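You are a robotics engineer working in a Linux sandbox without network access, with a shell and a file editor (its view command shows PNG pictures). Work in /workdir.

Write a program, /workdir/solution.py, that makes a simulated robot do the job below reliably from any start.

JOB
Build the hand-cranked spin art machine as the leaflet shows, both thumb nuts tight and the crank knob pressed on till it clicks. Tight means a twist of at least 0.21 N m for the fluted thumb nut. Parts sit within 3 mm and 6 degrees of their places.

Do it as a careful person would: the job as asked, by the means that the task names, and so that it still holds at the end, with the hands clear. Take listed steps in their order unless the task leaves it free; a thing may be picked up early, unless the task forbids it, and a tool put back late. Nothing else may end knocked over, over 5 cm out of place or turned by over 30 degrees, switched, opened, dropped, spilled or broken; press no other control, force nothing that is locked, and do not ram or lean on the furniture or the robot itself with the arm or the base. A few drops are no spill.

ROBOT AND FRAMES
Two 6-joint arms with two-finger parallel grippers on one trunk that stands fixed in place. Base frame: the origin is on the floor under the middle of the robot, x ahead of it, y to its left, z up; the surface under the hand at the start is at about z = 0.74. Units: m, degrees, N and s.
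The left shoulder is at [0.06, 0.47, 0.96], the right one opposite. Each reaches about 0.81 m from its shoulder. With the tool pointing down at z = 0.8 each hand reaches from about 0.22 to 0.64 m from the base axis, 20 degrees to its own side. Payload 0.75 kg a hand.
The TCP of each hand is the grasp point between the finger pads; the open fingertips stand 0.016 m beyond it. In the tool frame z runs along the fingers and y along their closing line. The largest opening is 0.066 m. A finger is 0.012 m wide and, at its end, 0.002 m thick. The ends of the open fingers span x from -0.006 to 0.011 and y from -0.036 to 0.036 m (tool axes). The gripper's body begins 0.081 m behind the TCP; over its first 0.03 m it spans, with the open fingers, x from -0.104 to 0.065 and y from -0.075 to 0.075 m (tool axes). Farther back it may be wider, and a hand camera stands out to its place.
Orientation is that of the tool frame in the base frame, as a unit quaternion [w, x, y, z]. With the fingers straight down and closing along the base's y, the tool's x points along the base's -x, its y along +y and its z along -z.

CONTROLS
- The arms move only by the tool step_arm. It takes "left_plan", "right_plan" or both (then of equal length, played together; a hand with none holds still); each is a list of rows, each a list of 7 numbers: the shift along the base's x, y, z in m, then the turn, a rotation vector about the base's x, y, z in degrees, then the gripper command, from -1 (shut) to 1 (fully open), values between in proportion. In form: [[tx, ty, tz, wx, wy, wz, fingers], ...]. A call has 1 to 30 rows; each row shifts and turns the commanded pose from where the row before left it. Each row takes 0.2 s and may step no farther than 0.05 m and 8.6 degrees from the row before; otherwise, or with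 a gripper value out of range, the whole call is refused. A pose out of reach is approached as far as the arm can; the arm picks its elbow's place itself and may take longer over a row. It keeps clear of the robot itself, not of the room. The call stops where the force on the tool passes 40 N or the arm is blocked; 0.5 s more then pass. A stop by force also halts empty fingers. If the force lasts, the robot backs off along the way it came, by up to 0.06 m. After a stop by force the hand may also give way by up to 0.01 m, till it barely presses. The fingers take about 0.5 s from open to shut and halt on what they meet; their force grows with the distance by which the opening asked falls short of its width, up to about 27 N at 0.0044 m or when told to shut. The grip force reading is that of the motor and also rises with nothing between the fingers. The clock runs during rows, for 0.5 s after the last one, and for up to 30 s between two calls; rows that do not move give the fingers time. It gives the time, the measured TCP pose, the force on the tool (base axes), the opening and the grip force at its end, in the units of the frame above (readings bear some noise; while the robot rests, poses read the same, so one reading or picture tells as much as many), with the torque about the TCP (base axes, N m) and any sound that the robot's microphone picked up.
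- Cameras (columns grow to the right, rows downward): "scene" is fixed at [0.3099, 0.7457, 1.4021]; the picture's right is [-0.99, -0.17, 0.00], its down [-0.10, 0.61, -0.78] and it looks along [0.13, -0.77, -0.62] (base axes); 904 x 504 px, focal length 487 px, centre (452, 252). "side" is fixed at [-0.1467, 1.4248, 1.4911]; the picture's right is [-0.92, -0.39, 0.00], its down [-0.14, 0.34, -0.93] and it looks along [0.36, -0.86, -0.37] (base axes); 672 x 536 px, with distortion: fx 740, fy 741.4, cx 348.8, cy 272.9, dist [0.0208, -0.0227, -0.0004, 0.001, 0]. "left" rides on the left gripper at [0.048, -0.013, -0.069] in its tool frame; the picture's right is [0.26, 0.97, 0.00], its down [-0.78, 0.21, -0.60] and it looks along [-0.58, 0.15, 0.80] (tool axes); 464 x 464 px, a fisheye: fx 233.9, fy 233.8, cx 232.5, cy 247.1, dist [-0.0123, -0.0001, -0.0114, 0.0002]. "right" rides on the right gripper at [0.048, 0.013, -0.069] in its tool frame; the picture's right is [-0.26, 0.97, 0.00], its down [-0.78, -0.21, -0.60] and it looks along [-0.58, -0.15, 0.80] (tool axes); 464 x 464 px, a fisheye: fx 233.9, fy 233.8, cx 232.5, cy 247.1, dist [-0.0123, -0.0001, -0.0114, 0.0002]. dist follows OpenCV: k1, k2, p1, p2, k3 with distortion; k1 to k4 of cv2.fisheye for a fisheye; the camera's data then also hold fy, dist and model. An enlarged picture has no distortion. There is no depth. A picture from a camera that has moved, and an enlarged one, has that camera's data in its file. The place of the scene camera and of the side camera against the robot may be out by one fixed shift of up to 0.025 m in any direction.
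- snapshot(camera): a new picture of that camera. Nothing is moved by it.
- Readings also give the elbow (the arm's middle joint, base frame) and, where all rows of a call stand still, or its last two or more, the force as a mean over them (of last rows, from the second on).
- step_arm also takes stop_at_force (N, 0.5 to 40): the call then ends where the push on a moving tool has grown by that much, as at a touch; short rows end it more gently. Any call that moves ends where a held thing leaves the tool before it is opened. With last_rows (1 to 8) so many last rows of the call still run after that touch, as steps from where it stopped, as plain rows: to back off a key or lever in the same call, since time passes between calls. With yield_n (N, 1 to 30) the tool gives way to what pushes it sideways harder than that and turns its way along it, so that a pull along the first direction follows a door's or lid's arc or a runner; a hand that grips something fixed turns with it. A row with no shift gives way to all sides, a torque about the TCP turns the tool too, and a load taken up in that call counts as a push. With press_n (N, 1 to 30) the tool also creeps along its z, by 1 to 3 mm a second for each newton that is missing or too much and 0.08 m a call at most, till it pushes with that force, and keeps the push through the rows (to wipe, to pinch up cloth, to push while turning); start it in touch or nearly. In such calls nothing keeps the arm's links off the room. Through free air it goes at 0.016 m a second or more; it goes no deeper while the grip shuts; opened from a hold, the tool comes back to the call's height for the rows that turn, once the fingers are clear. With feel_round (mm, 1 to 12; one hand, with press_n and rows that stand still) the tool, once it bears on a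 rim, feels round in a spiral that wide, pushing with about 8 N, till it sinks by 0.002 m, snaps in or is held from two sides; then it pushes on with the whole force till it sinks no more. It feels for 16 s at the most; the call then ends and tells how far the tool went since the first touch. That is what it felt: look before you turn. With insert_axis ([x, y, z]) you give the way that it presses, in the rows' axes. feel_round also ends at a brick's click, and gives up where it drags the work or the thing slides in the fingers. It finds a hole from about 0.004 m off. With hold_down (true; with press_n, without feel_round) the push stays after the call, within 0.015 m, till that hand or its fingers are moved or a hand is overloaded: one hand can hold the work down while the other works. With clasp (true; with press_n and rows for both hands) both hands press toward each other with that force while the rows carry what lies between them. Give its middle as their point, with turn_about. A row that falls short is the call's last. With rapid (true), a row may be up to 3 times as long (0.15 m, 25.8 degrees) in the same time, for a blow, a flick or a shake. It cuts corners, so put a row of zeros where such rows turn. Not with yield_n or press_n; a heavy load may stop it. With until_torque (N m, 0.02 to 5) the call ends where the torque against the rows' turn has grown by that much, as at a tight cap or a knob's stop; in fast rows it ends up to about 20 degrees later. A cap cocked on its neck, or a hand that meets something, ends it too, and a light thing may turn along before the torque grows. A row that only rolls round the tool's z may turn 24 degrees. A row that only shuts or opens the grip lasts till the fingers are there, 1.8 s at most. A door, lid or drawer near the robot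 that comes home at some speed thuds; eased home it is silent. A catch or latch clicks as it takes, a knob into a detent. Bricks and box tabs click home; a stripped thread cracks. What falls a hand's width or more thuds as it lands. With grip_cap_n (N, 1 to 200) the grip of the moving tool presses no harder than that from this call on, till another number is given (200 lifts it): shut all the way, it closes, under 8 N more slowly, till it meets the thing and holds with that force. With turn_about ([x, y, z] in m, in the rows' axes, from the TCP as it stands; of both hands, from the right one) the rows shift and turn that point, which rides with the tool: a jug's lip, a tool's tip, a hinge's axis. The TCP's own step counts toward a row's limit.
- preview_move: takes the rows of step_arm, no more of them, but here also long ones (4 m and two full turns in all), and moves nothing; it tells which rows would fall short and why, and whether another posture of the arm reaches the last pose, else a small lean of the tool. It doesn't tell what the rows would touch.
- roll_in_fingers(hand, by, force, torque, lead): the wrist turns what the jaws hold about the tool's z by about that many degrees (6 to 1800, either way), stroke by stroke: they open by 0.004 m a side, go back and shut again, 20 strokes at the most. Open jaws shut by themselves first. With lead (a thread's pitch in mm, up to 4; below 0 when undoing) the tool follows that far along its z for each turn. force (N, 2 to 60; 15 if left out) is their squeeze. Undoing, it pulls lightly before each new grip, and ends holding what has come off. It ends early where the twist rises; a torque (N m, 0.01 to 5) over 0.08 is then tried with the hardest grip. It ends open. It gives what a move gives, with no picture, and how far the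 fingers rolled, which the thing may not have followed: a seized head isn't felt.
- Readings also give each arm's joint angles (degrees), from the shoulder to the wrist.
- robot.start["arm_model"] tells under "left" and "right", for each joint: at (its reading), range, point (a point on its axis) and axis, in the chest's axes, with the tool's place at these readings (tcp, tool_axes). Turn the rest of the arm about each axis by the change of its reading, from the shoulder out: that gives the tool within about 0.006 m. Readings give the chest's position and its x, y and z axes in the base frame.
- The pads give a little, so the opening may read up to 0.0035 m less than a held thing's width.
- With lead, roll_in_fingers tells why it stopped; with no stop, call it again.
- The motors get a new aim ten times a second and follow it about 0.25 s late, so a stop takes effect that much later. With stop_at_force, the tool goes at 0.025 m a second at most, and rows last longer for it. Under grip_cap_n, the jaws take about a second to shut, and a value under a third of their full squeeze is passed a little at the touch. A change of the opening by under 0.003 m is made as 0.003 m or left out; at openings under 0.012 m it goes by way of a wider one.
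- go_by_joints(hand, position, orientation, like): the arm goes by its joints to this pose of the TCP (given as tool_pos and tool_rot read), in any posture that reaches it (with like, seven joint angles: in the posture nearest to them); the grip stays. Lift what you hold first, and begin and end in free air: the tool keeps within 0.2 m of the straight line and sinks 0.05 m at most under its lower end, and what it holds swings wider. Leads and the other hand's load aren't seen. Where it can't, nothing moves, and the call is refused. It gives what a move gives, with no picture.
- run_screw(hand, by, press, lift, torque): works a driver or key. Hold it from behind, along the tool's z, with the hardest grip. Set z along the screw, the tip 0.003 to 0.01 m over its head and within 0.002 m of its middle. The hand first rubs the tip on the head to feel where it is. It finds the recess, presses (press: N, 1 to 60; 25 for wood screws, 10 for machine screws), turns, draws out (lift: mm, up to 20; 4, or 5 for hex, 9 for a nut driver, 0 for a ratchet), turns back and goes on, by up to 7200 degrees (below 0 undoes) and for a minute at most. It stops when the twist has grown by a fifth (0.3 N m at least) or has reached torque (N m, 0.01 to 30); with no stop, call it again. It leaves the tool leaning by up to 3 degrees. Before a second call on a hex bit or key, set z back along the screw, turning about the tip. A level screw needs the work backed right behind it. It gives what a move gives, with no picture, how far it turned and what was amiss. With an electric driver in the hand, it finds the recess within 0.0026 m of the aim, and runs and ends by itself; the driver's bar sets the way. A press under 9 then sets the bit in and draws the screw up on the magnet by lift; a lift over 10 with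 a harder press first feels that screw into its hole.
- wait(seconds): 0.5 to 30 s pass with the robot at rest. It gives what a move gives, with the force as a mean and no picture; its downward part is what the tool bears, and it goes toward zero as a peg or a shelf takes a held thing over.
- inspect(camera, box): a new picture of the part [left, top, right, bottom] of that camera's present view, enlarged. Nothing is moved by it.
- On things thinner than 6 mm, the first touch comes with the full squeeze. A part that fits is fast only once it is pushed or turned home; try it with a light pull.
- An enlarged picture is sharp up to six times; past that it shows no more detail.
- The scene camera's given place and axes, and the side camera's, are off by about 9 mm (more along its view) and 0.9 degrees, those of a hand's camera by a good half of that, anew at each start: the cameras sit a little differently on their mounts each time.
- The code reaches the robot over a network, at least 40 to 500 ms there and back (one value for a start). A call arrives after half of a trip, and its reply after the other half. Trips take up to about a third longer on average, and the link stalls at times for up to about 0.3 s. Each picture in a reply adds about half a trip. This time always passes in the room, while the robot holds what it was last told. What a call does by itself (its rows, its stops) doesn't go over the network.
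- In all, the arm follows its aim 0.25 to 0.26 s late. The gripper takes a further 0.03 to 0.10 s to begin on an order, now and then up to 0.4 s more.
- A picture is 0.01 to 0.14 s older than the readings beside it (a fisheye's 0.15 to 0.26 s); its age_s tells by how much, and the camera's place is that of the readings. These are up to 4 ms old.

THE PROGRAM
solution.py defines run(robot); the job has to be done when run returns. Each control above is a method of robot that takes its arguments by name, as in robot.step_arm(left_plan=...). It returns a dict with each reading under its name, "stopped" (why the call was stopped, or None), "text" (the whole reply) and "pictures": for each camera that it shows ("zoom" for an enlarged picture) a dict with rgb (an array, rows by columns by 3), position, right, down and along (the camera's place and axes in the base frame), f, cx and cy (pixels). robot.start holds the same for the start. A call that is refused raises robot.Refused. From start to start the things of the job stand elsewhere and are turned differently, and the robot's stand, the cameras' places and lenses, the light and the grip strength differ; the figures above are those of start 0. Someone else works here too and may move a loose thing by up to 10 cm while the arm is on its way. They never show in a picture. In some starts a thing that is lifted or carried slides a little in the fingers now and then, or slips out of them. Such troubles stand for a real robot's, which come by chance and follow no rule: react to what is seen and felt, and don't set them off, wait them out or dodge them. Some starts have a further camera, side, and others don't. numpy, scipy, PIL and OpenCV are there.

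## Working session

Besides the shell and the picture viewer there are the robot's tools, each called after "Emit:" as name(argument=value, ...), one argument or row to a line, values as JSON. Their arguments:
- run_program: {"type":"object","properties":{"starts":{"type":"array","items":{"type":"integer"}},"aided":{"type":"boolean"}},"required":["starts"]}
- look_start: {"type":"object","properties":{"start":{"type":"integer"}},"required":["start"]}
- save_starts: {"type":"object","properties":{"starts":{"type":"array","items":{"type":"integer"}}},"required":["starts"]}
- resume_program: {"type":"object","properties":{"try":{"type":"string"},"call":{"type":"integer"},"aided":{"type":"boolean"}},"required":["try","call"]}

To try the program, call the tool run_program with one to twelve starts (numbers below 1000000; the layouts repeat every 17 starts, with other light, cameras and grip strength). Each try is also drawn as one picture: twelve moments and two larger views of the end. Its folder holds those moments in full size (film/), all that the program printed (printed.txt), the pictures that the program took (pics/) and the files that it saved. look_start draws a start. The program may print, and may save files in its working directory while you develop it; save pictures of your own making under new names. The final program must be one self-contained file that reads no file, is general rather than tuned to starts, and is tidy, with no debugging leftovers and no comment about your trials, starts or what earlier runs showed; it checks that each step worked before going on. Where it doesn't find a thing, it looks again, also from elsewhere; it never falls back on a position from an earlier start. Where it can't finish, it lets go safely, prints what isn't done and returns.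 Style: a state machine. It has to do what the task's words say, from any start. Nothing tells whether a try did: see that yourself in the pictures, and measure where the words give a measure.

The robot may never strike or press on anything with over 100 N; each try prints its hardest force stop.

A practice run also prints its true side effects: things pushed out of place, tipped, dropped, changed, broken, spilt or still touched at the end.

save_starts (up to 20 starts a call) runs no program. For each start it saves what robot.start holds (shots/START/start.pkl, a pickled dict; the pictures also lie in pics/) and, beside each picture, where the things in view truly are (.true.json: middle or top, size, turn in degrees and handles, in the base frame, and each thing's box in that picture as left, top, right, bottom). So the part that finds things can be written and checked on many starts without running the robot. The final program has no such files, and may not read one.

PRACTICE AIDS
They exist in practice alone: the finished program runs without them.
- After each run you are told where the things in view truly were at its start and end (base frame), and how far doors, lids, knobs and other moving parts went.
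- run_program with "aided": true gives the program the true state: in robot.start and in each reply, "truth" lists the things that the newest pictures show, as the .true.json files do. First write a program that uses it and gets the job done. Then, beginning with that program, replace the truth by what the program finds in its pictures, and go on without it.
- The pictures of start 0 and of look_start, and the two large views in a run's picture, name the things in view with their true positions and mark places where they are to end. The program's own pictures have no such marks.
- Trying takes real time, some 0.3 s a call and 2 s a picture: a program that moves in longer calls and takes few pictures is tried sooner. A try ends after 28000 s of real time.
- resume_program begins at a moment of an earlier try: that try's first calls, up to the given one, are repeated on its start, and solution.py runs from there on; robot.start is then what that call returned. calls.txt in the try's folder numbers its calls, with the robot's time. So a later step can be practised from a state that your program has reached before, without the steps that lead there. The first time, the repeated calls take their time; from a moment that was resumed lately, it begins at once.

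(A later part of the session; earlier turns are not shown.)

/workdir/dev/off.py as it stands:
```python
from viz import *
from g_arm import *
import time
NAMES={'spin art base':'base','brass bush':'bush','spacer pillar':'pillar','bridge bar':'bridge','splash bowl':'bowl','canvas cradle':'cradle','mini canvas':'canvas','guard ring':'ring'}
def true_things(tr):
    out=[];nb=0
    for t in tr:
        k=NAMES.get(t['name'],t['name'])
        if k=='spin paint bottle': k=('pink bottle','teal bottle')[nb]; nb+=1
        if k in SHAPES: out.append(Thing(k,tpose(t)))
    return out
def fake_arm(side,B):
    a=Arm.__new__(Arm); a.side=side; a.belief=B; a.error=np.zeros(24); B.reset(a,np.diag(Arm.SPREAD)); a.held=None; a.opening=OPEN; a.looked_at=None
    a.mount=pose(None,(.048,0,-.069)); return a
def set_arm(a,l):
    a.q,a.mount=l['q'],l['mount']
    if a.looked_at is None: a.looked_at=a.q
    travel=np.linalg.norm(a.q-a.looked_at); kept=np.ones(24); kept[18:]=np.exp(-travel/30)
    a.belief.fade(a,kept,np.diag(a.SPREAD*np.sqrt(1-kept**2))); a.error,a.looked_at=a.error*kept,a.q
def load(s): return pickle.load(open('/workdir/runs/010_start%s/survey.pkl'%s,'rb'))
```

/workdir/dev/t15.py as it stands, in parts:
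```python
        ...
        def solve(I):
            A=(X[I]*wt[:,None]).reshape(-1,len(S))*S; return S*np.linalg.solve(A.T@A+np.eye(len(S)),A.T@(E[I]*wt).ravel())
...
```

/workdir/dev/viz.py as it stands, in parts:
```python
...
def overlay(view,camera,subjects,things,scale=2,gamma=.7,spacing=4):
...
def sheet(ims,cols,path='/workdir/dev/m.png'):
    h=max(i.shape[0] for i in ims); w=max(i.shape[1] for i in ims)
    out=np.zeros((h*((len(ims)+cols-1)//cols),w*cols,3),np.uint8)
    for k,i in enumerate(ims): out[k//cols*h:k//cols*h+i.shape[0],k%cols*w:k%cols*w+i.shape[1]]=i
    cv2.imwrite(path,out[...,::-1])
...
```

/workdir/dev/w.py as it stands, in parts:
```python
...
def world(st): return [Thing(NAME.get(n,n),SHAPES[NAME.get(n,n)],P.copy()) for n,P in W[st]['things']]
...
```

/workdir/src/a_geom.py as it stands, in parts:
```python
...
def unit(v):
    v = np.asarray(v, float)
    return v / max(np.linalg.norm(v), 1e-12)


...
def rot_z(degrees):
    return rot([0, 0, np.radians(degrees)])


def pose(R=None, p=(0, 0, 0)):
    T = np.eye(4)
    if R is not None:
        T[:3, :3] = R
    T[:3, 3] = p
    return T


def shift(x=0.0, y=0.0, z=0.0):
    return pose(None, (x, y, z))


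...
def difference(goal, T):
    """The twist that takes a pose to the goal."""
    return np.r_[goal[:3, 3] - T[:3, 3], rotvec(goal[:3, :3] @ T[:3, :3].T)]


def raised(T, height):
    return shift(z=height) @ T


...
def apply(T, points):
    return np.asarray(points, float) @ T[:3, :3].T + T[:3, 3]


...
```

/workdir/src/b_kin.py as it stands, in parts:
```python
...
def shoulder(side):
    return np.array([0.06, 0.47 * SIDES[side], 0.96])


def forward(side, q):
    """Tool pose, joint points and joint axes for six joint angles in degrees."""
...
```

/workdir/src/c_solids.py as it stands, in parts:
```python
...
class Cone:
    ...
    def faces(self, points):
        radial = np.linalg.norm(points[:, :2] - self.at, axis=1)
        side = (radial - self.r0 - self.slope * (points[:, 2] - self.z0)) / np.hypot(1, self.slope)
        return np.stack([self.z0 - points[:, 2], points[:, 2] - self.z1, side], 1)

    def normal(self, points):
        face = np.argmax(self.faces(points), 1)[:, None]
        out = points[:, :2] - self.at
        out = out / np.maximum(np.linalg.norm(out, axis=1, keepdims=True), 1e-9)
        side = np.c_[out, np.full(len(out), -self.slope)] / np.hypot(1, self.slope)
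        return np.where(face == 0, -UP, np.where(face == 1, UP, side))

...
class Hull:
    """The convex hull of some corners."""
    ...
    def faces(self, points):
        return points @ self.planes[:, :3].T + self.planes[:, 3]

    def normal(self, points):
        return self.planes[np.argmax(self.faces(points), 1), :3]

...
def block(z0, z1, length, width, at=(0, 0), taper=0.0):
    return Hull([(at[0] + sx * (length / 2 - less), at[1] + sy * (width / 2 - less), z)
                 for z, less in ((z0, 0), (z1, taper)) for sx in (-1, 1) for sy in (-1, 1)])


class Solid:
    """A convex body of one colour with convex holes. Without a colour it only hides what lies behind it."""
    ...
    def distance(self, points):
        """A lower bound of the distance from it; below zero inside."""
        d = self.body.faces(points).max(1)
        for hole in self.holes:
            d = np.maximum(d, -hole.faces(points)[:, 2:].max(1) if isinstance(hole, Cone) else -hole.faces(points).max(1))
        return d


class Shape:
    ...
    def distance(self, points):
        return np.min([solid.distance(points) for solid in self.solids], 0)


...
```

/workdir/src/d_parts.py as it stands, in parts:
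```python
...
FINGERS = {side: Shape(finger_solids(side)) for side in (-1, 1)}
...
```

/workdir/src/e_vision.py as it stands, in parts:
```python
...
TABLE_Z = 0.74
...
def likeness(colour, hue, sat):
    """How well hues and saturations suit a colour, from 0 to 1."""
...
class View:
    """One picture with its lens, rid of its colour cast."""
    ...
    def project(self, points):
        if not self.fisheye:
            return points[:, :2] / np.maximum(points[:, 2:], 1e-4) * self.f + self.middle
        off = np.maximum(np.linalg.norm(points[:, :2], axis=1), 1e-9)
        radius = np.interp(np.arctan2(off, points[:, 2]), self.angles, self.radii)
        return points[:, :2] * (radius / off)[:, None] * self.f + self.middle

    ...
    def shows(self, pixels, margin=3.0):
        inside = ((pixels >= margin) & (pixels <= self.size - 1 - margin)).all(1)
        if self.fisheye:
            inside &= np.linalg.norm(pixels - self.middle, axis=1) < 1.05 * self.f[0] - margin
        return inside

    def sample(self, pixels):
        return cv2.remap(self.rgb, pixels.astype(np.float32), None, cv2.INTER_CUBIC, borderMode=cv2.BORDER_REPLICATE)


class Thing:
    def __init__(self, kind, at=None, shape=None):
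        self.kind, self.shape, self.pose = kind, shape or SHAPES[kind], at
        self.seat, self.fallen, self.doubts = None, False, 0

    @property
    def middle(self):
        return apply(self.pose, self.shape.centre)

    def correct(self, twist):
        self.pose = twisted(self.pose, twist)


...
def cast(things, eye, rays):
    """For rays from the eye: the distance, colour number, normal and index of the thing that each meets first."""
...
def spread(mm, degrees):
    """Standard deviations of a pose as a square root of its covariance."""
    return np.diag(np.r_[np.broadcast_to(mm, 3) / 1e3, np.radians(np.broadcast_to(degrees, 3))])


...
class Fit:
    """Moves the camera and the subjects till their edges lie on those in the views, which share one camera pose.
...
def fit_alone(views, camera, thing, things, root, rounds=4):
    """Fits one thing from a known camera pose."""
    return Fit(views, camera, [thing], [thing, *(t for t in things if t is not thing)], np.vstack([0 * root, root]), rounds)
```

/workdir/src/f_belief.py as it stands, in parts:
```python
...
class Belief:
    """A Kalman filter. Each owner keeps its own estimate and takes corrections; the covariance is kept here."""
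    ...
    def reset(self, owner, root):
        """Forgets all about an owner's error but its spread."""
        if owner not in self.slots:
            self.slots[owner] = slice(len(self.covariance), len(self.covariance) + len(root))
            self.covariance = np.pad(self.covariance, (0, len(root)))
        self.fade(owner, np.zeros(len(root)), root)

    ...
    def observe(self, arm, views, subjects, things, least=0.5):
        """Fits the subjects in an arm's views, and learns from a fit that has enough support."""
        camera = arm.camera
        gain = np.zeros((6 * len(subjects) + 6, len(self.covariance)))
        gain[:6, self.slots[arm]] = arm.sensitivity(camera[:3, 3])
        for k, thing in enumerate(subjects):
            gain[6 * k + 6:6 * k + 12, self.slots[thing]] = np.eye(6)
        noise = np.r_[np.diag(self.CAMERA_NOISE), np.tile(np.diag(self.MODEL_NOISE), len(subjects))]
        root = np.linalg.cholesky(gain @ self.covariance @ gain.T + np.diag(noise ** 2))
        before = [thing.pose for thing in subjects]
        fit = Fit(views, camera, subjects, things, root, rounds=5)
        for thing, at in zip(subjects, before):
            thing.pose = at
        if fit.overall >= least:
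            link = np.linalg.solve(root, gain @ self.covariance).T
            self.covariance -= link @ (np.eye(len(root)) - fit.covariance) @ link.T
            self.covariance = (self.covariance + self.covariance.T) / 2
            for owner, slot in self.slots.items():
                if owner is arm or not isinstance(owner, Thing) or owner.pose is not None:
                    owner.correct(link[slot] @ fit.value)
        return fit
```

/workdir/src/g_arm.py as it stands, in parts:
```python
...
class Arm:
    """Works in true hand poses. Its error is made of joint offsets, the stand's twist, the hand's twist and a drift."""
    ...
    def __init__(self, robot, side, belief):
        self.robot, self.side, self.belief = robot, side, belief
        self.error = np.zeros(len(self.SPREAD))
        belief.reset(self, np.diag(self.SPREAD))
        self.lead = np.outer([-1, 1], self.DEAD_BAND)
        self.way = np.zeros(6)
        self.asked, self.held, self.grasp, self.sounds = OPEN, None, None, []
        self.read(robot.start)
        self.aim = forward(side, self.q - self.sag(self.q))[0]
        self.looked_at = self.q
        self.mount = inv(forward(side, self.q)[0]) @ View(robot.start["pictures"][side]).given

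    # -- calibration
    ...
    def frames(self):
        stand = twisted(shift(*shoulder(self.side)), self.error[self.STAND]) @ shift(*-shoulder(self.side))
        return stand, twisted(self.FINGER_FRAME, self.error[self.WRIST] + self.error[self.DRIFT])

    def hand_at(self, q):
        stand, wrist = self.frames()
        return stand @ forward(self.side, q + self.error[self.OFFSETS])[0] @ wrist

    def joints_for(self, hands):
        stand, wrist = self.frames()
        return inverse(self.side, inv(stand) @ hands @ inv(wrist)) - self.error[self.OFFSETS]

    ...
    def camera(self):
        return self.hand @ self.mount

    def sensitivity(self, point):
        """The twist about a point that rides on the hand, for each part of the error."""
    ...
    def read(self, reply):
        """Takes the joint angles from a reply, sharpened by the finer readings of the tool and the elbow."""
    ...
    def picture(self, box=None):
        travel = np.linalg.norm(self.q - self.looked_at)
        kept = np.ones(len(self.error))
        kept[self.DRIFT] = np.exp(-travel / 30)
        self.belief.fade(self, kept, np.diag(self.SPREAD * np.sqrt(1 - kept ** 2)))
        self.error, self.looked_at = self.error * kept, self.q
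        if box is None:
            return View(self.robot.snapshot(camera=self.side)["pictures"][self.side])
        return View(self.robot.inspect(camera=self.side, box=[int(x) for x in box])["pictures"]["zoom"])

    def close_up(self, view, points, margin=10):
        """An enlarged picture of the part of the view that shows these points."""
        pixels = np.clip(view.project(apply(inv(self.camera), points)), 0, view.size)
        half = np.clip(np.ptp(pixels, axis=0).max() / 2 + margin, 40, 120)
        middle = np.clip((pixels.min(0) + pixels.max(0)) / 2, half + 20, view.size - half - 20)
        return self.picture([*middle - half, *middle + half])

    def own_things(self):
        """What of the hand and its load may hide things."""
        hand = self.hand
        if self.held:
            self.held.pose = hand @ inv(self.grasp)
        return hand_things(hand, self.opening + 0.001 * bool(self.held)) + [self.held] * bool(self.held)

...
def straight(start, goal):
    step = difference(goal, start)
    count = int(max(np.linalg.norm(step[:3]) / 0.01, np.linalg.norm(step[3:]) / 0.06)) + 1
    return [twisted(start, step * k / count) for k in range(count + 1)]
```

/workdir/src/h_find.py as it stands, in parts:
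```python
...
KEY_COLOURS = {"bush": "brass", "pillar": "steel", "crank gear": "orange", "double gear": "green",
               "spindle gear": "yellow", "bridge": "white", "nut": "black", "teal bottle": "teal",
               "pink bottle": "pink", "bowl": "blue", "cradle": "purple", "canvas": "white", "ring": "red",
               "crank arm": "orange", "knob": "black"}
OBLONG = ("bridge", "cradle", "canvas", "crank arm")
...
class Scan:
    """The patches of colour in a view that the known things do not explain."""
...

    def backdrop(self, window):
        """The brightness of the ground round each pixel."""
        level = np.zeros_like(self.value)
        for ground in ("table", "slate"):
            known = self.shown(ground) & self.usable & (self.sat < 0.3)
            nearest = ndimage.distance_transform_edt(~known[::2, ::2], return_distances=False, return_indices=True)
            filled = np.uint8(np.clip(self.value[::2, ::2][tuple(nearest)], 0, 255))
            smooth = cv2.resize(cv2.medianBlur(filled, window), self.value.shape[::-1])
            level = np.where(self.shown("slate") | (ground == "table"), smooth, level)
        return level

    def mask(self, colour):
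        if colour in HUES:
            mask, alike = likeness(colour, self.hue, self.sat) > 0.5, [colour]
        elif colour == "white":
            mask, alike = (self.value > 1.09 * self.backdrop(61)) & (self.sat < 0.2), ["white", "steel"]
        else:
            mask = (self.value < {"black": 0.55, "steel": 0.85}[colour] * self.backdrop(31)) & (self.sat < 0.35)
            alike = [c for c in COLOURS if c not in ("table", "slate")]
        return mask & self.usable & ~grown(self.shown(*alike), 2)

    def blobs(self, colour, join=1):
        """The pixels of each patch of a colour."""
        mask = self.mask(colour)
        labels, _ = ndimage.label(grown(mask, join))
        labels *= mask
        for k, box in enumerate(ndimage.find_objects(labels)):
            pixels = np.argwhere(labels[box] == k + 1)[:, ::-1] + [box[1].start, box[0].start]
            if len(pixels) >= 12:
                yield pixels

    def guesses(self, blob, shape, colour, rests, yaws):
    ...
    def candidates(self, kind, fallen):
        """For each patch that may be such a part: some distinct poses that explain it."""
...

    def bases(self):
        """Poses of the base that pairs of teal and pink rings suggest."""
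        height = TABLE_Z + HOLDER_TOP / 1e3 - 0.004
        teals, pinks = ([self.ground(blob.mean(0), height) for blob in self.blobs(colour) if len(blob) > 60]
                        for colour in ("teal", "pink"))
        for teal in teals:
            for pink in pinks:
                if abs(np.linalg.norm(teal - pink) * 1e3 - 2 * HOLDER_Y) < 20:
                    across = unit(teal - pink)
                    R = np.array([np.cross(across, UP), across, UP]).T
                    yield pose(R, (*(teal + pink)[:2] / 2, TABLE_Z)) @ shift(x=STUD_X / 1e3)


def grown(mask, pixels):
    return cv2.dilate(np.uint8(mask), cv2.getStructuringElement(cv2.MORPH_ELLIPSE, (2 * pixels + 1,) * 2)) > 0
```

View /workdir/dev/m.png

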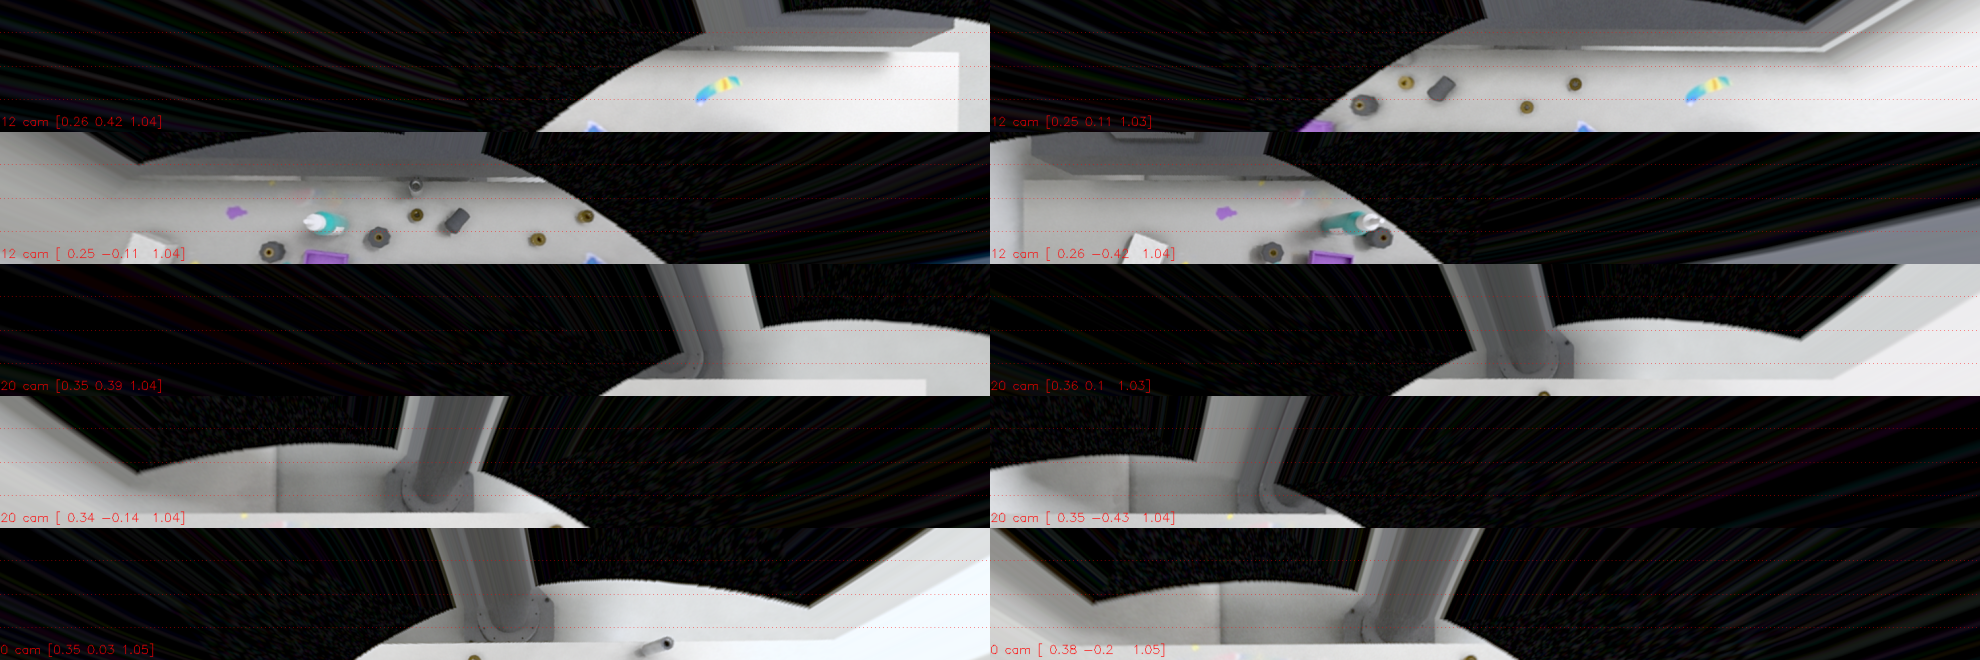

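View /workdir/start0/pics/000_side.png

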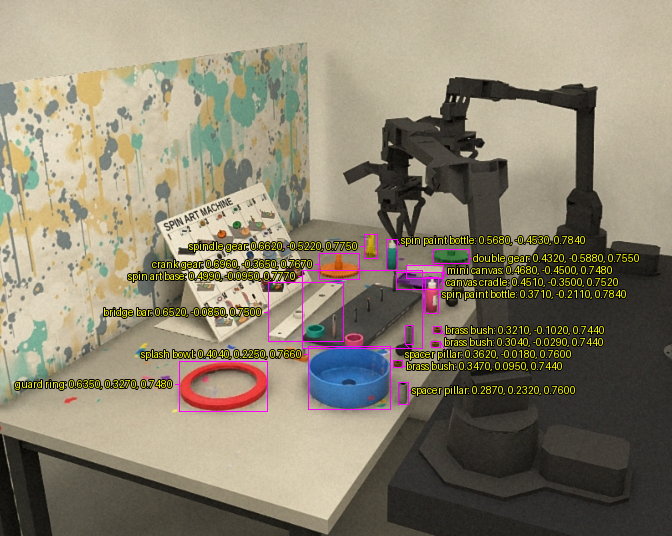

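```bash
cd /workdir
python - <<'E'
p='src/g_arm.py'; s=open(p).read()
s=s.replace('''            return View(self.robot.snapshot(camera=self.side)["pictures"][self.side])
        return View(self.robot.inspect(camera=self.side, box=[int(x) for x in box])["pictures"]["zoom"])
''','''            self.view = View(self.robot.snapshot(camera=self.side)["pictures"][self.side])
            return self.view
        return View(self.robot.inspect(camera=self.side, box=[int(x) for x in box])["pictures"]["zoom"], self.view.white)
''')
s=s.replace('''    def close_up(self, view, points, margin=10):
        """An enlarged picture of the part of the view that shows these points."""
        pixels = np.clip(view.project(apply(inv(self.camera), points)), 0, view.size)
        half = np.clip(np.ptp(pixels, axis=0).max() / 2 + margin, 40, 120)
        middle = np.clip((pixels.min(0) + pixels.max(0)) / 2, half + 20, view.size - half - 20)
''','''    def pixels(self, points):
        return self.view.project(apply(inv(self.camera), np.atleast_2d(points)))

    def close_up(self, points, margin=10):
        """An enlarged picture of the part of the view that shows these points."""
        pixels = np.clip(self.pixels(points), 0, self.view.size)
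        half = np.clip(np.ptp(pixels, axis=0).max() / 2 + margin, 40, 120)
        middle = np.clip((pixels.min(0) + pixels.max(0)) / 2, half, self.view.size - half)
''')
s=s.replace('''        self.mount = inv(forward(side, self.q)[0]) @ View(robot.start["pictures"][side]).given
''','''        self.view = View(robot.start["pictures"][side])
        self.mount = inv(forward(side, self.q)[0]) @ self.view.given
''')
open(p,'w').write(s)
p='src/e_vision.py'; s=open(p).read()
s=s.replace('''        self.seat, self.fallen, self.doubts = None, False, 0
''','''        self.seat, self.doubted, self.score = None, False, 0.0
''')
s=s.replace('''    def correct(self, twist):
        self.pose = twisted''','''    @property
    def points(self):
        return apply(self.pose, self.shape.points)

    def correct(self, twist):
        self.pose = twisted''')
open(p,'w').write(s)
p='src/f_belief.py'; s=open(p).read()
s=s.replace('''                if owner is arm or not isinstance(owner, Thing) or owner.pose is not None:
                    owner.correct''','''                owner.correct''')
open(p,'w').write(s)
p='src/h_find.py'; s=open(p).read()
s=s.replace('''            mask, alike = likeness(colour, self.hue, self.sat) > 0.5, [colour]
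''','''            mask, alike = likeness(colour, self.hue, self.sat) > 0.5, [colour, "orange" if colour == "brass" else colour]
''')
s=s.replace('''            if len(pixels) >= 12:
                yield pixels
''','''            dull = np.median(brightness[pixels[:, 1], pixels[:, 0]]) < 0.92
            if len(pixels) >= 12 and (dull or colour != "brass"):
                yield pixels
''')
s=s.replace('''        labels *= mask
''','''        labels *= mask
        brightness = self.value / (self.backdrop(31, ("table",)) + 1)
''')
s=s.replace('''    def backdrop(self, window):
        """The brightness of the ground round each pixel."""
        level = np.zeros_like(self.value)
        for ground in ("table", "slate"):
''','''    def backdrop(self, window, grounds=("table", "slate")):
        """The brightness of the ground round each pixel."""
        level = np.zeros_like(self.value)
        for ground in grounds:
''')
s=s.replace('''    def bases(self):''','''    def in_sight(self, thing):
        """The share of a thing that neither the picture's rim nor a known thing hides."""
        points = thing.points
        pixels = self.view.project(apply(inv(self.camera), points))
        column, row = np.clip(np.rint(pixels), 0, self.view.size - 1).astype(int).T
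        before = np.linalg.norm(points - self.eye, axis=1) < self.depth[row, column] + 0.005
        return np.mean(self.view.shows(pixels) & before)

    def bases(self):''')
open(p,'w').write(s)
E
cat > src/i_world.py <<'E'
from h_find import *


# ---------------------------------------------------------------- what is known of the things on the table

KIT = {**dict.fromkeys(KEY_COLOURS, 1), "bush": 3, "pillar": 2, "nut": 2}
SMALL = ("bush", "pillar", "nut", "knob", "crank arm", "spindle gear")
LOPSIDED = ("bridge", "knob", "crank arm")
DECK = Shape([Solid(None, block(770, 833, 360, 1220))])
LEAFLET_STAND = Shape([Solid(None, block(0, 3, 480, 260, (0, 135)))])
TABLE_LOW, TABLE_HIGH = np.array([-0.22, -0.7]), np.array([0.5, 0.7])
ON_TABLE = spread([4, 4, 0.3], [0.3, 0.3, 8])


class World:
    def __init__(self, robot):
        self.belief = Belief()
        self.arms = {side: Arm(robot, side, self.belief) for side in SIDES}
        self.things = [Thing("deck", shift(), DECK)]
        self.base = self.leaflet = None
        self.fallen = set()

    def scene(self, arm):
        return [thing for thing in self.things if not thing.doubted] + arm.own_things()

    def loose(self, kind):
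        return [thing for thing in self.things if thing.kind == kind and thing.seat is None and not thing.doubted]

    def missing(self):
        kinds = [thing.kind for thing in self.things if not thing.doubted]
        kinds += [arm.held.kind for arm in self.arms.values() if arm.held]
        return [kind for kind, count in KIT.items() if kinds.count(kind) < count]

    def add(self, thing, root=ON_TABLE):
        self.things.append(thing)
        self.belief.reset(thing, root)

    def observe(self, arm, views, subjects, least=0.5):
        """Learns from a fit of the subjects. What is seated rides with the base."""
        fit = self.belief.observe(arm, views, subjects, self.scene(arm), least)
        for thing in self.things:
            if thing.seat is not None and thing in subjects:
                thing.seat = inv(self.base.pose) @ thing.pose
            elif thing.seat is not None:
                thing.pose = self.base.pose @ thing.seat
        return fit

    def look(self, arm):
        """Takes a picture, learns from the loose things in it and doubts those that it should show but doesn't."""
        view = arm.picture()
        subjects = [thing for thing in self.things
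                    if (thing.kind in KIT or thing is self.base) and thing.seat is None and not thing.doubted
                    and np.linalg.norm(thing.middle - arm.camera[:3, 3]) < 0.35 + thing.shape.radius
                    and view.shows(arm.pixels(thing.points)).mean() > 0.3]
        while subjects:
            fit = self.observe(arm, [view], subjects)
            gone = [thing for thing, support, count in zip(subjects, fit.support, fit.count)
                    if support < 0.35 and count >= 15 and thing is not self.base]
            for thing in gone:
                thing.doubted = True
            if fit.overall >= 0.5 or not gone:
                break
            subjects = [thing for thing in subjects if thing not in gone]
        return view

    def find_base(self, arm):
        view = arm.picture()
        things = self.scene(arm)
        root = np.hstack([np.vstack([spread(3, 2.5), np.zeros((6, 6))]),
                          np.vstack([np.zeros((6, 6)), spread([6, 6, 0.3], [0.1, 0.1, 3])])])
        for at in Scan(view, arm.camera, things).bases():
            base = Thing("base", at)
            if Fit([view], arm.camera, [base], things + [base], root, rounds=6).overall > 0.6:
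                self.base = base
                self.add(base, spread([15, 15, 0.3], [0.1, 0.1, 3]))
                return self.observe(arm, [view], [base]).overall > 0.5
        return False

    def find_leaflet(self, arm):
        """The leaflet stands somewhere behind the base. It is in the way, and its drawings are not parts."""
        tries = [Thing("leaflet", pose(rot_z(-90), self.base.pose[:3, 3] + (0.235, y, 0))) for y in np.arange(-0.3, 0.31, 0.06)]
        fits = [fit_alone([arm.view], arm.camera, thing, self.scene(arm), spread([25, 25, 0.5], [0.5, 0.5, 5]), 5)
                for thing in tries]
        best = max(fits, key=lambda fit: fit.overall * (fit.count[0] > 80))
        if best.overall > 0.82 and best.count[0] > 80:
            self.leaflet = best.subjects[0]
            stand = Thing("stand", self.leaflet.pose, LEAFLET_STAND)
            self.things = [thing for thing in self.things if thing.kind not in KIT
                           or LEAFLET_STAND.distance(apply(inv(stand.pose), thing.middle[None]) * [1, 1, 0])[0] > 0]
            self.things += [self.leaflet, stand]

    def discover(self, arm, kinds):
        """Searches the newest picture for parts of these kinds, the large ones first. Gives those found."""
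        if {"nut", "knob", "pillar"} & set(kinds):
            kinds = {"nut", "knob", "pillar", *kinds}
        found, close_ups = [], []
        for small in (False, True):
            group = [kind for kind in KIT if kind in kinds and (kind in SMALL) == small]
            scan = Scan(arm.view, arm.camera, self.scene(arm)) if group else None
            offers = [self.examine(arm, scan, kind, guesses, close_ups)
                      for kind in group for guesses in scan.candidates(kind, kind in self.fallen)]
            for thing in sorted(filter(None, offers), key=lambda thing: -thing.score):
                if not any(overlapping(thing, other) for other in self.things if not other.doubted):
                    self.add(thing)
                    found.append(thing)
        if found:
            self.observe(arm, [arm.view, *close_ups], found)
        missing = self.missing()
        self.things = [thing for thing in self.things if not thing.doubted or thing.kind in missing]
        return found

    def examine(self, arm, scan, kind, guesses, close_ups):
        """The best of some guesses as a thing, if its edges are where they should be."""
        things, offers = self.scene(arm), []
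        for overlap, at in guesses:
            thing = Thing(kind, at)
            place = (thing.middle - self.base.pose[:3, 3])[:2]
            if scan.in_sight(thing) < 0.75 or (place < TABLE_LOW).any() or (place > TABLE_HIGH).any():
                continue
            thing.score = fit_alone([arm.view], arm.camera, thing, things, ON_TABLE).overall
            if kind in SMALL and thing.score > 0.5:
                inside = apply(inv(arm.camera), thing.points)
                if not any(view.shows(view.project(inside)).all() for view in close_ups):
                    close_ups.append(arm.close_up(thing.points))
                view = max(close_ups, key=lambda view: view.shows(view.project(inside)).mean())
                thing.score = fit_alone([view], arm.camera, thing, things, ON_TABLE / 2).overall
            if thing.score > (0.8 if kind == "canvas" else 0.62) and (overlap > 0.5 or kind in SMALL):
                offers.append(thing)
        return max(offers, key=lambda thing: thing.score, default=None)


def overlapping(a, b):
    if np.linalg.norm(a.middle - b.middle) > a.shape.radius + b.shape.radius:
        return False
    return any(np.mean(one.shape.distance(apply(inv(one.pose), other.points)) < -0.001) > 0.08
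               or one.shape.distance(apply(inv(one.pose), other.middle[None]))[0] < -0.001 for one, other in ((a, b), (b, a))) \
        or np.linalg.norm(a.middle - b.middle) < 0.008 + 0.3 * min(a.shape.radius, b.shape.radius) * (a.kind == b.kind)
E
cat > src/j_space.py <<'E'
from i_world import *


# ---------------------------------------------------------------- room for the hand

CELL, MAP_LOW, MAP_SIZE = 0.002, np.array([-0.1, -1.0]), np.array([600, 1000])
MARGINS = ((0.003, 0.0005), (0.01, 0.005), (0.024, 0.022))
MAX_REACH = 0.595


def skin(corners, spacing):
    """Points spread over the surface of a convex body."""
    hull = Hull(corners)
    low, high = hull.corners.min(0), hull.corners.max(0)
    points = np.mgrid[tuple(slice(a, b, complex(0, np.ceil((b - a) / spacing) + 1)) for a, b in zip(low, high))].reshape(3, -1).T
    points = points[np.abs(hull.faces(points).max(1)) < 0.55 * spacing]
    for _ in range(3):
        points = points - hull.faces(points).max(1)[:, None] * hull.normal(points)
    return np.vstack([points, hull.corners])


def prism(outline, half_width):
    return [(x, y, z) for x, z in outline for y in (-half_width, half_width)]


BODY_POINTS = np.vstack([
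    skin(prism([(-27, -67), (-27, -100), (30, -100), (30, -67)], 76), 0.01),
    skin(prism([(-103, -93), (-62, -111), (-76, -143), (-118, -124)], 24), 0.012),
    skin(prism([(-27, -105), (-65, -112), (-76, -143), (-27, -135)], 14), 0.014),
    skin(prism([(27, -62), (52, -58), (68, -72), (55, -92), (27, -92)], 26), 0.01),
    skin(prism([(-30, -100), (32, -100), (32, -225), (-30, -225)], 40), 0.025)])
TIP_POINTS = skin(FINGERS[1].solids[0].body.corners * 1e3, 0.0035)
KNUCKLE_POINTS = np.vstack([skin(solid.body.corners * 1e3, 0.01) for solid in FINGERS[1].solids[1:]])


def hand_points(opening):
    """Points on the hand, and which of them belong to the fingers' tips."""
    tips, knuckles = (np.vstack([(points + (0, opening / 2, 0)) * (1, side, 1) for side in (-1, 1)])
                      for points in (TIP_POINTS, KNUCKLE_POINTS))
    points = np.vstack([tips, knuckles, BODY_POINTS])
    return points, np.arange(len(points)) < len(tips)


def footprint(thing):
    """The cells of the map that lie under a thing, and its height over them."""
    low, high = (np.clip(np.rint((corner[:2] - MAP_LOW) / CELL).astype(int) + more, 0, MAP_SIZE)
                 for corner, more in ((thing.points.min(0), -2), (thing.points.max(0), 3)))
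    cells = np.s_[low[0]:high[0], low[1]:high[1]]
    ground = np.c_[np.mgrid[cells].reshape(2, -1).T * CELL + MAP_LOW, np.full(np.prod(high - low), TABLE_Z)]
    eye = thing.middle + 200 * UP
    rays = (ground - eye) / np.linalg.norm(ground - eye, axis=1, keepdims=True)
    return cells, (eye[2] + rays[:, 2] * cast([thing], eye, rays)[0]).reshape(high - low)


class Space:
    """The height of all that is in the way, with a fine, a fair and a wide margin."""

    def __init__(self, world, without=None):
        height = np.full(MAP_SIZE, TABLE_Z - 0.0005, np.float32)
        for thing in world.things:
            if thing is not without:
                cells, top = footprint(thing)
                height[cells] = np.maximum(height[cells], top)
        if world.base:
            x, y = ((world.base.pose[:2, 3] + (TABLE_HIGH[0], TABLE_LOW[1] - 0.02) - MAP_LOW) / CELL).astype(int)
            height[x:], height[:, :max(y, 0)] = 2.0, 2.0
        self.heights = np.array([cv2.dilate(height, disc(int(np.ceil(wide / CELL)))) + high for wide, high in MARGINS])

    def intrusion(self, poses, points, margin):
        """For each pose and point: how far it lies under the height with that margin."""
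        at = np.float32(poses[:, :3, :3]) @ np.float32(points.T) + np.float32(poses[:, :3, 3:])
        x, y = (np.clip(((at[:, k] - np.float32(MAP_LOW[k])) / np.float32(CELL) + 0.5).astype(np.int32), 0, MAP_SIZE[k] - 1)
                for k in (0, 1))
        return self.heights[margin, x, y] - at[:, 2]

    def crowding(self, hands, opening):
        """A cost for each hand pose: infinite where it touches something, small where it comes close."""
        points, tips = hand_points(opening)
        cost = np.full(len(hands), np.inf)
        for part in np.array_split(np.arange(len(hands)), len(hands) // 200 + 1):
            part = part[self.intrusion(hands[part], points, 1 - tips).max(1) < 0]
            close = self.intrusion(hands[part], points, 2 - tips)
            cost[part] = np.clip(close[:, ~tips].max(1) / 0.02, 0, 1) + 0.5 * np.clip(close[:, tips].max(1) / 0.01 - 0.5, 0, 1)
        return cost

    def route(self, arm, goal):
        """Hand poses from here to the goal that rise over all in between."""
        start, end = arm.q, arm.joints_for(goal)
        count = int(np.abs(end - start).max() / 2) + 2
        hands = np.array([arm.hand_at(q) for q in np.linspace(start, end, count)])
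        points = hand_points(arm.opening)[0]
        if arm.held:
            points = np.vstack([points, apply(inv(arm.grasp), arm.held.shape.points)])
        lift = np.clip(self.intrusion(hands, points, 2).max(1), 0, 0.3)
        way = np.r_[0, np.cumsum([np.linalg.norm(difference(b, a) * (1, 1, 0, 0.1, 0.1, 0.1)) for a, b in zip(hands, hands[1:])])]
        level = hands[:, 2, 3] + lift
        lift = (level - 0.5 * np.maximum(np.abs(way[:, None] - way) - 0.02, 0)).max(1) - hands[:, 2, 3]
        over = [raised(hand, height) for hand, height in zip(hands, lift)]
        return [within_reach(arm, hand) for hand in straight(hands[0], over[0])[:-1] + over + straight(over[-1], goal)[1:]]


def within_reach(arm, hand):
    """The pose, drawn level toward the shoulder as far as the arm's length demands."""
    for _ in range(2):
        q = arm.joints_for(hand)
        stand, wrist = arm.frames()
        out = apply(inv(stand) @ hand @ inv(wrist), (0, 0, -HAND)) - shoulder(arm.side)
        excess = np.linalg.norm(out[:2]) - np.sqrt(max(MAX_REACH ** 2 - out[2] ** 2, 0.01))
        hand = shift(*-unit(out[:2]) * max(excess, 0)) @ hand
    return hand
E
python - <<'E'
p='/workdir/src/h_find.py'; s=open(p).read()
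s=s.replace('''def grown(mask, pixels):
    return cv2.dilate(np.uint8(mask), cv2.getStructuringElement(cv2.MORPH_ELLIPSE, (2 * pixels + 1,) * 2)) > 0
''','''def disc(radius):
    return np.uint8(np.hypot(*np.mgrid[-radius:radius + 1, -radius:radius + 1]) <= radius + 0.1)


def grown(mask, pixels):
    return cv2.dilate(np.uint8(mask), disc(pixels)) > 0
''')
open(p,'w').write(s)
p='/workdir/src/j_space.py'; s=open(p).read()
s=s.replace('''    for _ in range(2):
        q = arm.joints_for(hand)
        stand, wrist = arm.frames()
        out = apply(inv(stand) @ hand @ inv(wrist), (0, 0, -HAND)) - shoulder(arm.side)
        excess = np.linalg.norm(out[:2]) - np.sqrt(max(MAX_REACH ** 2 - out[2] ** 2, 0.01))
        hand = shift(*-unit(out[:2]) * max(excess, 0)) @ hand
    return hand
''','''    out = arm.reach(hand)
    excess = np.linalg.norm(out[:2]) - np.sqrt(max(MAX_REACH ** 2 - out[2] ** 2, 0.01))
    return shift(*-unit(out[:2]) * max(excess, 0)) @ hand
''')
open(p,'w').write(s)
p='/workdir/src/g_arm.py'; s=open(p).read()
s=s.replace('''    @property
    def hand(self):''','''    def reach(self, hands):
        """From the shoulder to the wrist."""
        stand, wrist = self.frames()
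        return (inv(stand) @ hands @ inv(wrist) @ shift(z=-HAND))[..., :3, 3] - shoulder(self.side)

    @property
    def hand(self):''')
open(p,'w').write(s)
E
cd dev; cat > t28.py <<'E'
from off import *
from j_space import *
print(len(BODY_POINTS),len(TIP_POINTS),len(KNUCKLE_POINTS))
def fakeworld():
    W=World.__new__(World); W.belief=Belief(); W.arms={k:fake_arm(k,W.belief) for k in SIDES}; W.things=[Thing("deck", shift(), DECK)]; W.base=W.leaflet=None; W.fallen=set(); return W
def upz(v,box):
    # fake zoom by resampling the fisheye
    c=v.rays(np.array([[(box[0]+box[2])/2,(box[1]+box[3])/2]]))[0]; co=v.rays(np.array([[box[0],box[1]],[box[2],box[3]],[box[0],box[3]],[box[2],box[1]]],float)); fl=co[:,:2]/co[:,2:]
    lo,hi=fl.min(0),fl.max(0); f=200/(hi-lo).max(); g=np.stack(np.meshgrid(np.arange(200),np.arange(200)),-1).reshape(-1,2); r=np.c_[(g+.5)/f+lo,np.ones(len(g))]
    return View(dict(rgb=v.sample(v.project(r).reshape(200,200,2)),f=f,cx=-lo[0]*f,cy=-lo[1]*f,right=[1,0,0],down=[0,1,0],along=[0,0,1],position=[0,0,0]),np.ones(3,np.float32))
for s in (0,7,10,12,16,20):
    tr,log=load(s); TT=true_things(tr); W=fakeworld(); t0=time.time(); nz=[0]
    for n,l in enumerate(log):
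        a=W.arms[l['side']]; set_arm(a,l); a.view=View(l['p'])
        def pic(box=None,a=a,l=l):
            if box is None: return a.view
            nz[0]+=1
            for z,u in zip(l['Z'],(90,230)):
                if u+15<(box[0]+box[2])/2<u+135 and 85<(box[1]+box[3])/2<205: return View(z,a.view.white)
            return upz(a.view,box)
        a.picture=pic
        if not W.base: print(s,'base',W.find_base(a),end=' ')
        W.look(a)
        if not W.leaflet: W.find_leaflet(a); print('leaf',n,bool(W.leaflet),end=' ')
        d=[t.kind for t in W.things if t.doubted]
        if d: print('doubt',n,d,end=' ')
        W.discover(a,KIT)
    print('missing',W.missing(),'zooms',nz,'%.1f s'%(time.time()-t0))
    out=[]
    for t in W.things:
        if t.kind in KIT or t.kind=='base':
            m=[u for u in TT if u.kind==t.kind]
            if m:
                u=min(m,key=lambda u:np.linalg.norm(u.middle-t.middle)); e=np.linalg.norm(u.middle-t.middle)*1e3; dy=(yaw(u.pose)-yaw(t.pose)+180)%360-180
                out.append('%s %.0f/%.1f'%(t.kind,t.score*100,e)+(' y%.0f'%dy if t.kind in OBLONG else '')+('!!' if e>8 else ''))
            else: out.append('%s %.0f'%(t.kind,t.score*100))
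    print('   ',', '.join(out))
    for a in W.arms.values(): del a.picture
    pickle.dump(W,open('W%d.pkl'%s,'wb'))
t0=time.time(); S=Space(W); print(time.time()-t0)
E
OMP_NUM_THREADS=1 python t28.py 2>&1
```

```text
808 289 174
0 base True leaf 0 False leaf 1 True doubt 7 ['double gear'] missing ['bush', 'pillar', 'pink bottle'] zooms [8] 7.3 s
    base 0/8.1!!, bowl 82/11.1!!, bridge 64/374.1 y-179!!, knob 90, bush 87/10.3!!, bush 80/10.3!!, pillar 80/9.8!!, crank arm 65, ring 87/11.7!!, bridge 77/6.5 y-1, canvas 100/0.9 y179, cradle 95/2.4 y179, crank gear 78/3.1, bridge 77/414.8 y-179!!, nut 91, nut 87, teal bottle 90/1.6, spindle gear 66/2.6, double gear 91/1.4
7 base True leaf 0 True doubt 1 ['knob', 'crank arm'] doubt 2 ['knob', 'ring', 'crank arm'] doubt 3 ['bowl', 'bush', 'knob'] doubt 5 ['crank gear'] doubt 6 ['double gear', 'spindle gear', 'crank gear'] doubt 7 ['double gear', 'crank gear'] missing ['crank gear'] zooms [17] 8.6 s
    base 0/8.1!!, bush 100/7.9, nut 93, bush 80/11.5!!, pillar 79/6.0, bridge 99/8.1 y-1!!, ring 92/7.1, crank arm 75, bowl 77/5.4, bush 100/7.5, knob 94, canvas 95/17.3 y-1!!, pink bottle 73/15.2!!, nut 93, pillar 80/14.3!!, cradle 92/14.7 y-1!!, teal bottle 86/17.1!!, crank gear 84/13.7!!, spindle gear 79/18.7!!, double gear 80/16.3!!
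10 base True leaf 0 True missing ['bush', 'nut'] zooms [13] 6.9 s
    base 0/6.2, bowl 94/3.8, bush 91/5.0, nut 90, pillar 87/5.6, knob 86, pillar 86/5.6, bush 70/5.7, knob 62, bridge 98/8.0 y0!!, ring 87/5.4, crank arm 76, canvas 100/6.1 y-180, pink bottle 96/5.7, cradle 91/6.5 y-1, crank gear 87/7.6, teal bottle 79/6.5, double gear 93/6.8, spindle gear 77/6.5
12 base True leaf 0 False leaf 1 True missing ['nut'] zooms [12] 7.9 s
    base 0/7.9, crank gear 89/5.6, bush 100/6.7, bush 97/6.8, bush 80/5.4, knob 72, crank arm 67, bridge 99/5.6 y0, ring 84/9.0!!, pillar 65/6.3, canvas 96/1162.5 y-112!!, bowl 85/9.4!!, canvas 100/5.3 y-0, cradle 93/5.5 y-0, pink bottle 92/6.3, teal bottle 70/6.1, nut 95, knob 91, pillar 79/5.9, double gear 86/5.9, spindle gear 74/5.8
16 base True leaf 0 False leaf 1 True missing ['teal bottle'] zooms [14] 8.4 s
    base 0/1.6, bowl 83/3.2, bush 100/3.9, knob 86, bush 85/3.8, nut 77, bridge 99/3.3 y-0, ring 87/3.4, crank arm 84, canvas 95/7.8 y-1, cradle 92/6.6 y180, pink bottle 91/6.8, crank gear 74/11.3!!, bush 100/5.7, pillar 93/5.5, nut 93, pillar 91/12.3!!, spindle gear 69/8.1!!, double gear 85/7.1, pillar 66/214.0!!, knob 65
20 base True leaf 0 False leaf 1 True doubt 3 ['crank arm'] doubt 4 ['crank arm'] doubt 5 ['crank gear', 'crank arm'] doubt 6 ['crank arm', 'crank gear', 'double gear'] doubt 7 ['crank arm', 'crank gear'] missing ['pillar', 'crank gear', 'crank arm'] zooms [14] 9.3 s
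    base 0/7.0, bowl 91/11.2!!, canvas 81/877.3 y-164!!, pillar 94/4.4, bush 94/1.2, knob 89, bush 81/3.9, bridge 99/2.5 y1, ring 82/9.2!!, crank arm 79, canvas 100/8.8 y2!!, teal bottle 71/6.3, bridge 68/372.1 y179!!, nut 96, bush 91/5.9, nut 83, double gear 89/6.9, crank gear 79/7.7, spindle gear 69/11.0!!, cradle 87/4.0 y1, pink bottle 80/6.3, knob 67
0.09897351264953613
```

```bash
cd /workdir; python - <<'E'
p='src/f_belief.py'; s=open(p).read()
a=s.index('    def observe(')
s=s[:a]+'''    def observe(self, arm, views, subjects, things, least=0.5, repeats=2):
        """Fits the subjects in an arm's views, and learns from a fit that has enough support."""
        camera = arm.camera
        gain = np.zeros((6 * len(subjects) + 6, len(self.covariance)))
        gain[:6, self.slots[arm]] = arm.sensitivity(camera[:3, 3])
        for k, thing in enumerate(subjects):
            gain[6 * k + 6:6 * k + 12, self.slots[thing]] = np.eye(6)
        noise = np.r_[np.diag(self.CAMERA_NOISE), np.tile(np.diag(self.MODEL_NOISE), len(subjects))]
        root = np.linalg.cholesky(gain @ self.covariance @ gain.T + np.diag(noise ** 2))
        before = [thing.pose for thing in subjects]
        fit = Fit(views, camera, subjects, things, root, rounds=6)
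        for thing, at in zip(subjects, before):
            thing.pose = at
        if fit.overall < least:
            return fit
        link = np.linalg.solve(root, gain @ self.covariance).T
        for owner, slot in self.slots.items():
            owner.correct(link[slot] @ fit.value)
        if repeats and np.linalg.norm(difference(fit.camera, camera)[3:]) > np.radians(1.2):
            things = [thing for thing in things if thing.kind not in ("finger", "palm")] + arm.own_things()
            return self.observe(arm, views, subjects, things, least, repeats - 1)
        self.covariance -= link @ (np.eye(len(root)) - fit.covariance) @ link.T
        self.covariance = (self.covariance + self.covariance.T) / 2
        return fit
'''
open(p,'w').write(s)
p='dev/t28.py'; s=open(p).read()
s=s.replace("for s in (0,7,10,12,16,20):\n","ims=[]\nfor s in map(int,sys.argv[1:]):\n")
s=s.replace("        W.discover(a,KIT)\n","        W.discover(a,KIT)\n        sc=W.scene(a); ims.append(overlay(a.view,a.camera,[t for t in sc if t.kind in KIT or t.kind=='base'],sc,scale=1,gamma=.8))\n")
s=s.replace("t0=time.time(); S=Space(W); print(time.time()-t0)","sheet(ims[-8:],4)")
s=s.replace("e=np.linalg.norm(u.middle-t.middle)*1e3;","e=np.linalg.norm(apply(inv(TT[0].pose),u.middle)-apply(inv(W.base.pose),t.middle))*1e3;")
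open(p,'w').write(s)
E
cd dev; OMP_NUM_THREADS=1 python t28.py 20 7 0 2>&1
```

```text
808 289 174
20 base True leaf 0 False leaf 1 True doubt 3 ['crank arm'] doubt 4 ['crank arm'] doubt 5 ['crank gear', 'crank arm'] doubt 6 ['crank arm'] doubt 7 ['crank arm'] missing ['pillar', 'crank arm'] zooms [12] 9.4 s
    base 0/0.0, bowl 91/4.1, canvas 81/880.5 y-164!!, pillar 94/1.9, bush 94/2.7, knob 89, bush 81/1.6, bridge 99/8.2 y1!!, ring 82/10.6!!, crank arm 79, canvas 99/8.3 y-179!!, bridge 70/369.6 y179!!, teal bottle 66/7.8, nut 95, bush 94/6.6, nut 83, crank gear 88/12.1!!, double gear 80/14.1!!, spindle gear 67/11.7!!, cradle 88/8.7 y180!!, pink bottle 79/9.8!!, knob 63
7 base True leaf 0 True doubt 1 ['knob', 'crank arm'] doubt 2 ['knob', 'ring', 'crank arm'] doubt 3 ['knob'] missing [] zooms [14] 9.3 s
    base 0/0.0, bowl 93/3.3, bush 100/1.7, bush 97/1.4, nut 93, bush 80/0.9, pillar 79/1.2, bridge 99/0.9 y-1, ring 92/1.5, crank arm 74, knob 93, canvas 95/1.2 y-1, double gear 89/2.0, crank gear 85/1.3, pink bottle 73/1.3, nut 93, pillar 80/1.3, spindle gear 69/2.6, cradle 91/2.0 y180, teal bottle 86/2.5
0 base True leaf 0 False leaf 1 True doubt 6 ['spindle gear'] doubt 7 ['double gear', 'spindle gear'] missing ['bush', 'pillar', 'pink bottle'] zooms [10] 8.5 s
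    base 0/0.0, bowl 82/3.9, bridge 64/369.3 y-179!!, knob 89, bush 88/3.0, pillar 80/1.8, bush 80/8.8!!, ring 88/3.9, bridge 76/15.0 y-1!!, crank arm 81, canvas 100/7.2 y180, cradle 96/7.7 y-1, bridge 78/408.2 y-178!!, crank gear 69/4.6, nut 92, nut 87, teal bottle 91/6.6, double gear 91/7.9, spindle gear 65/4.7
```

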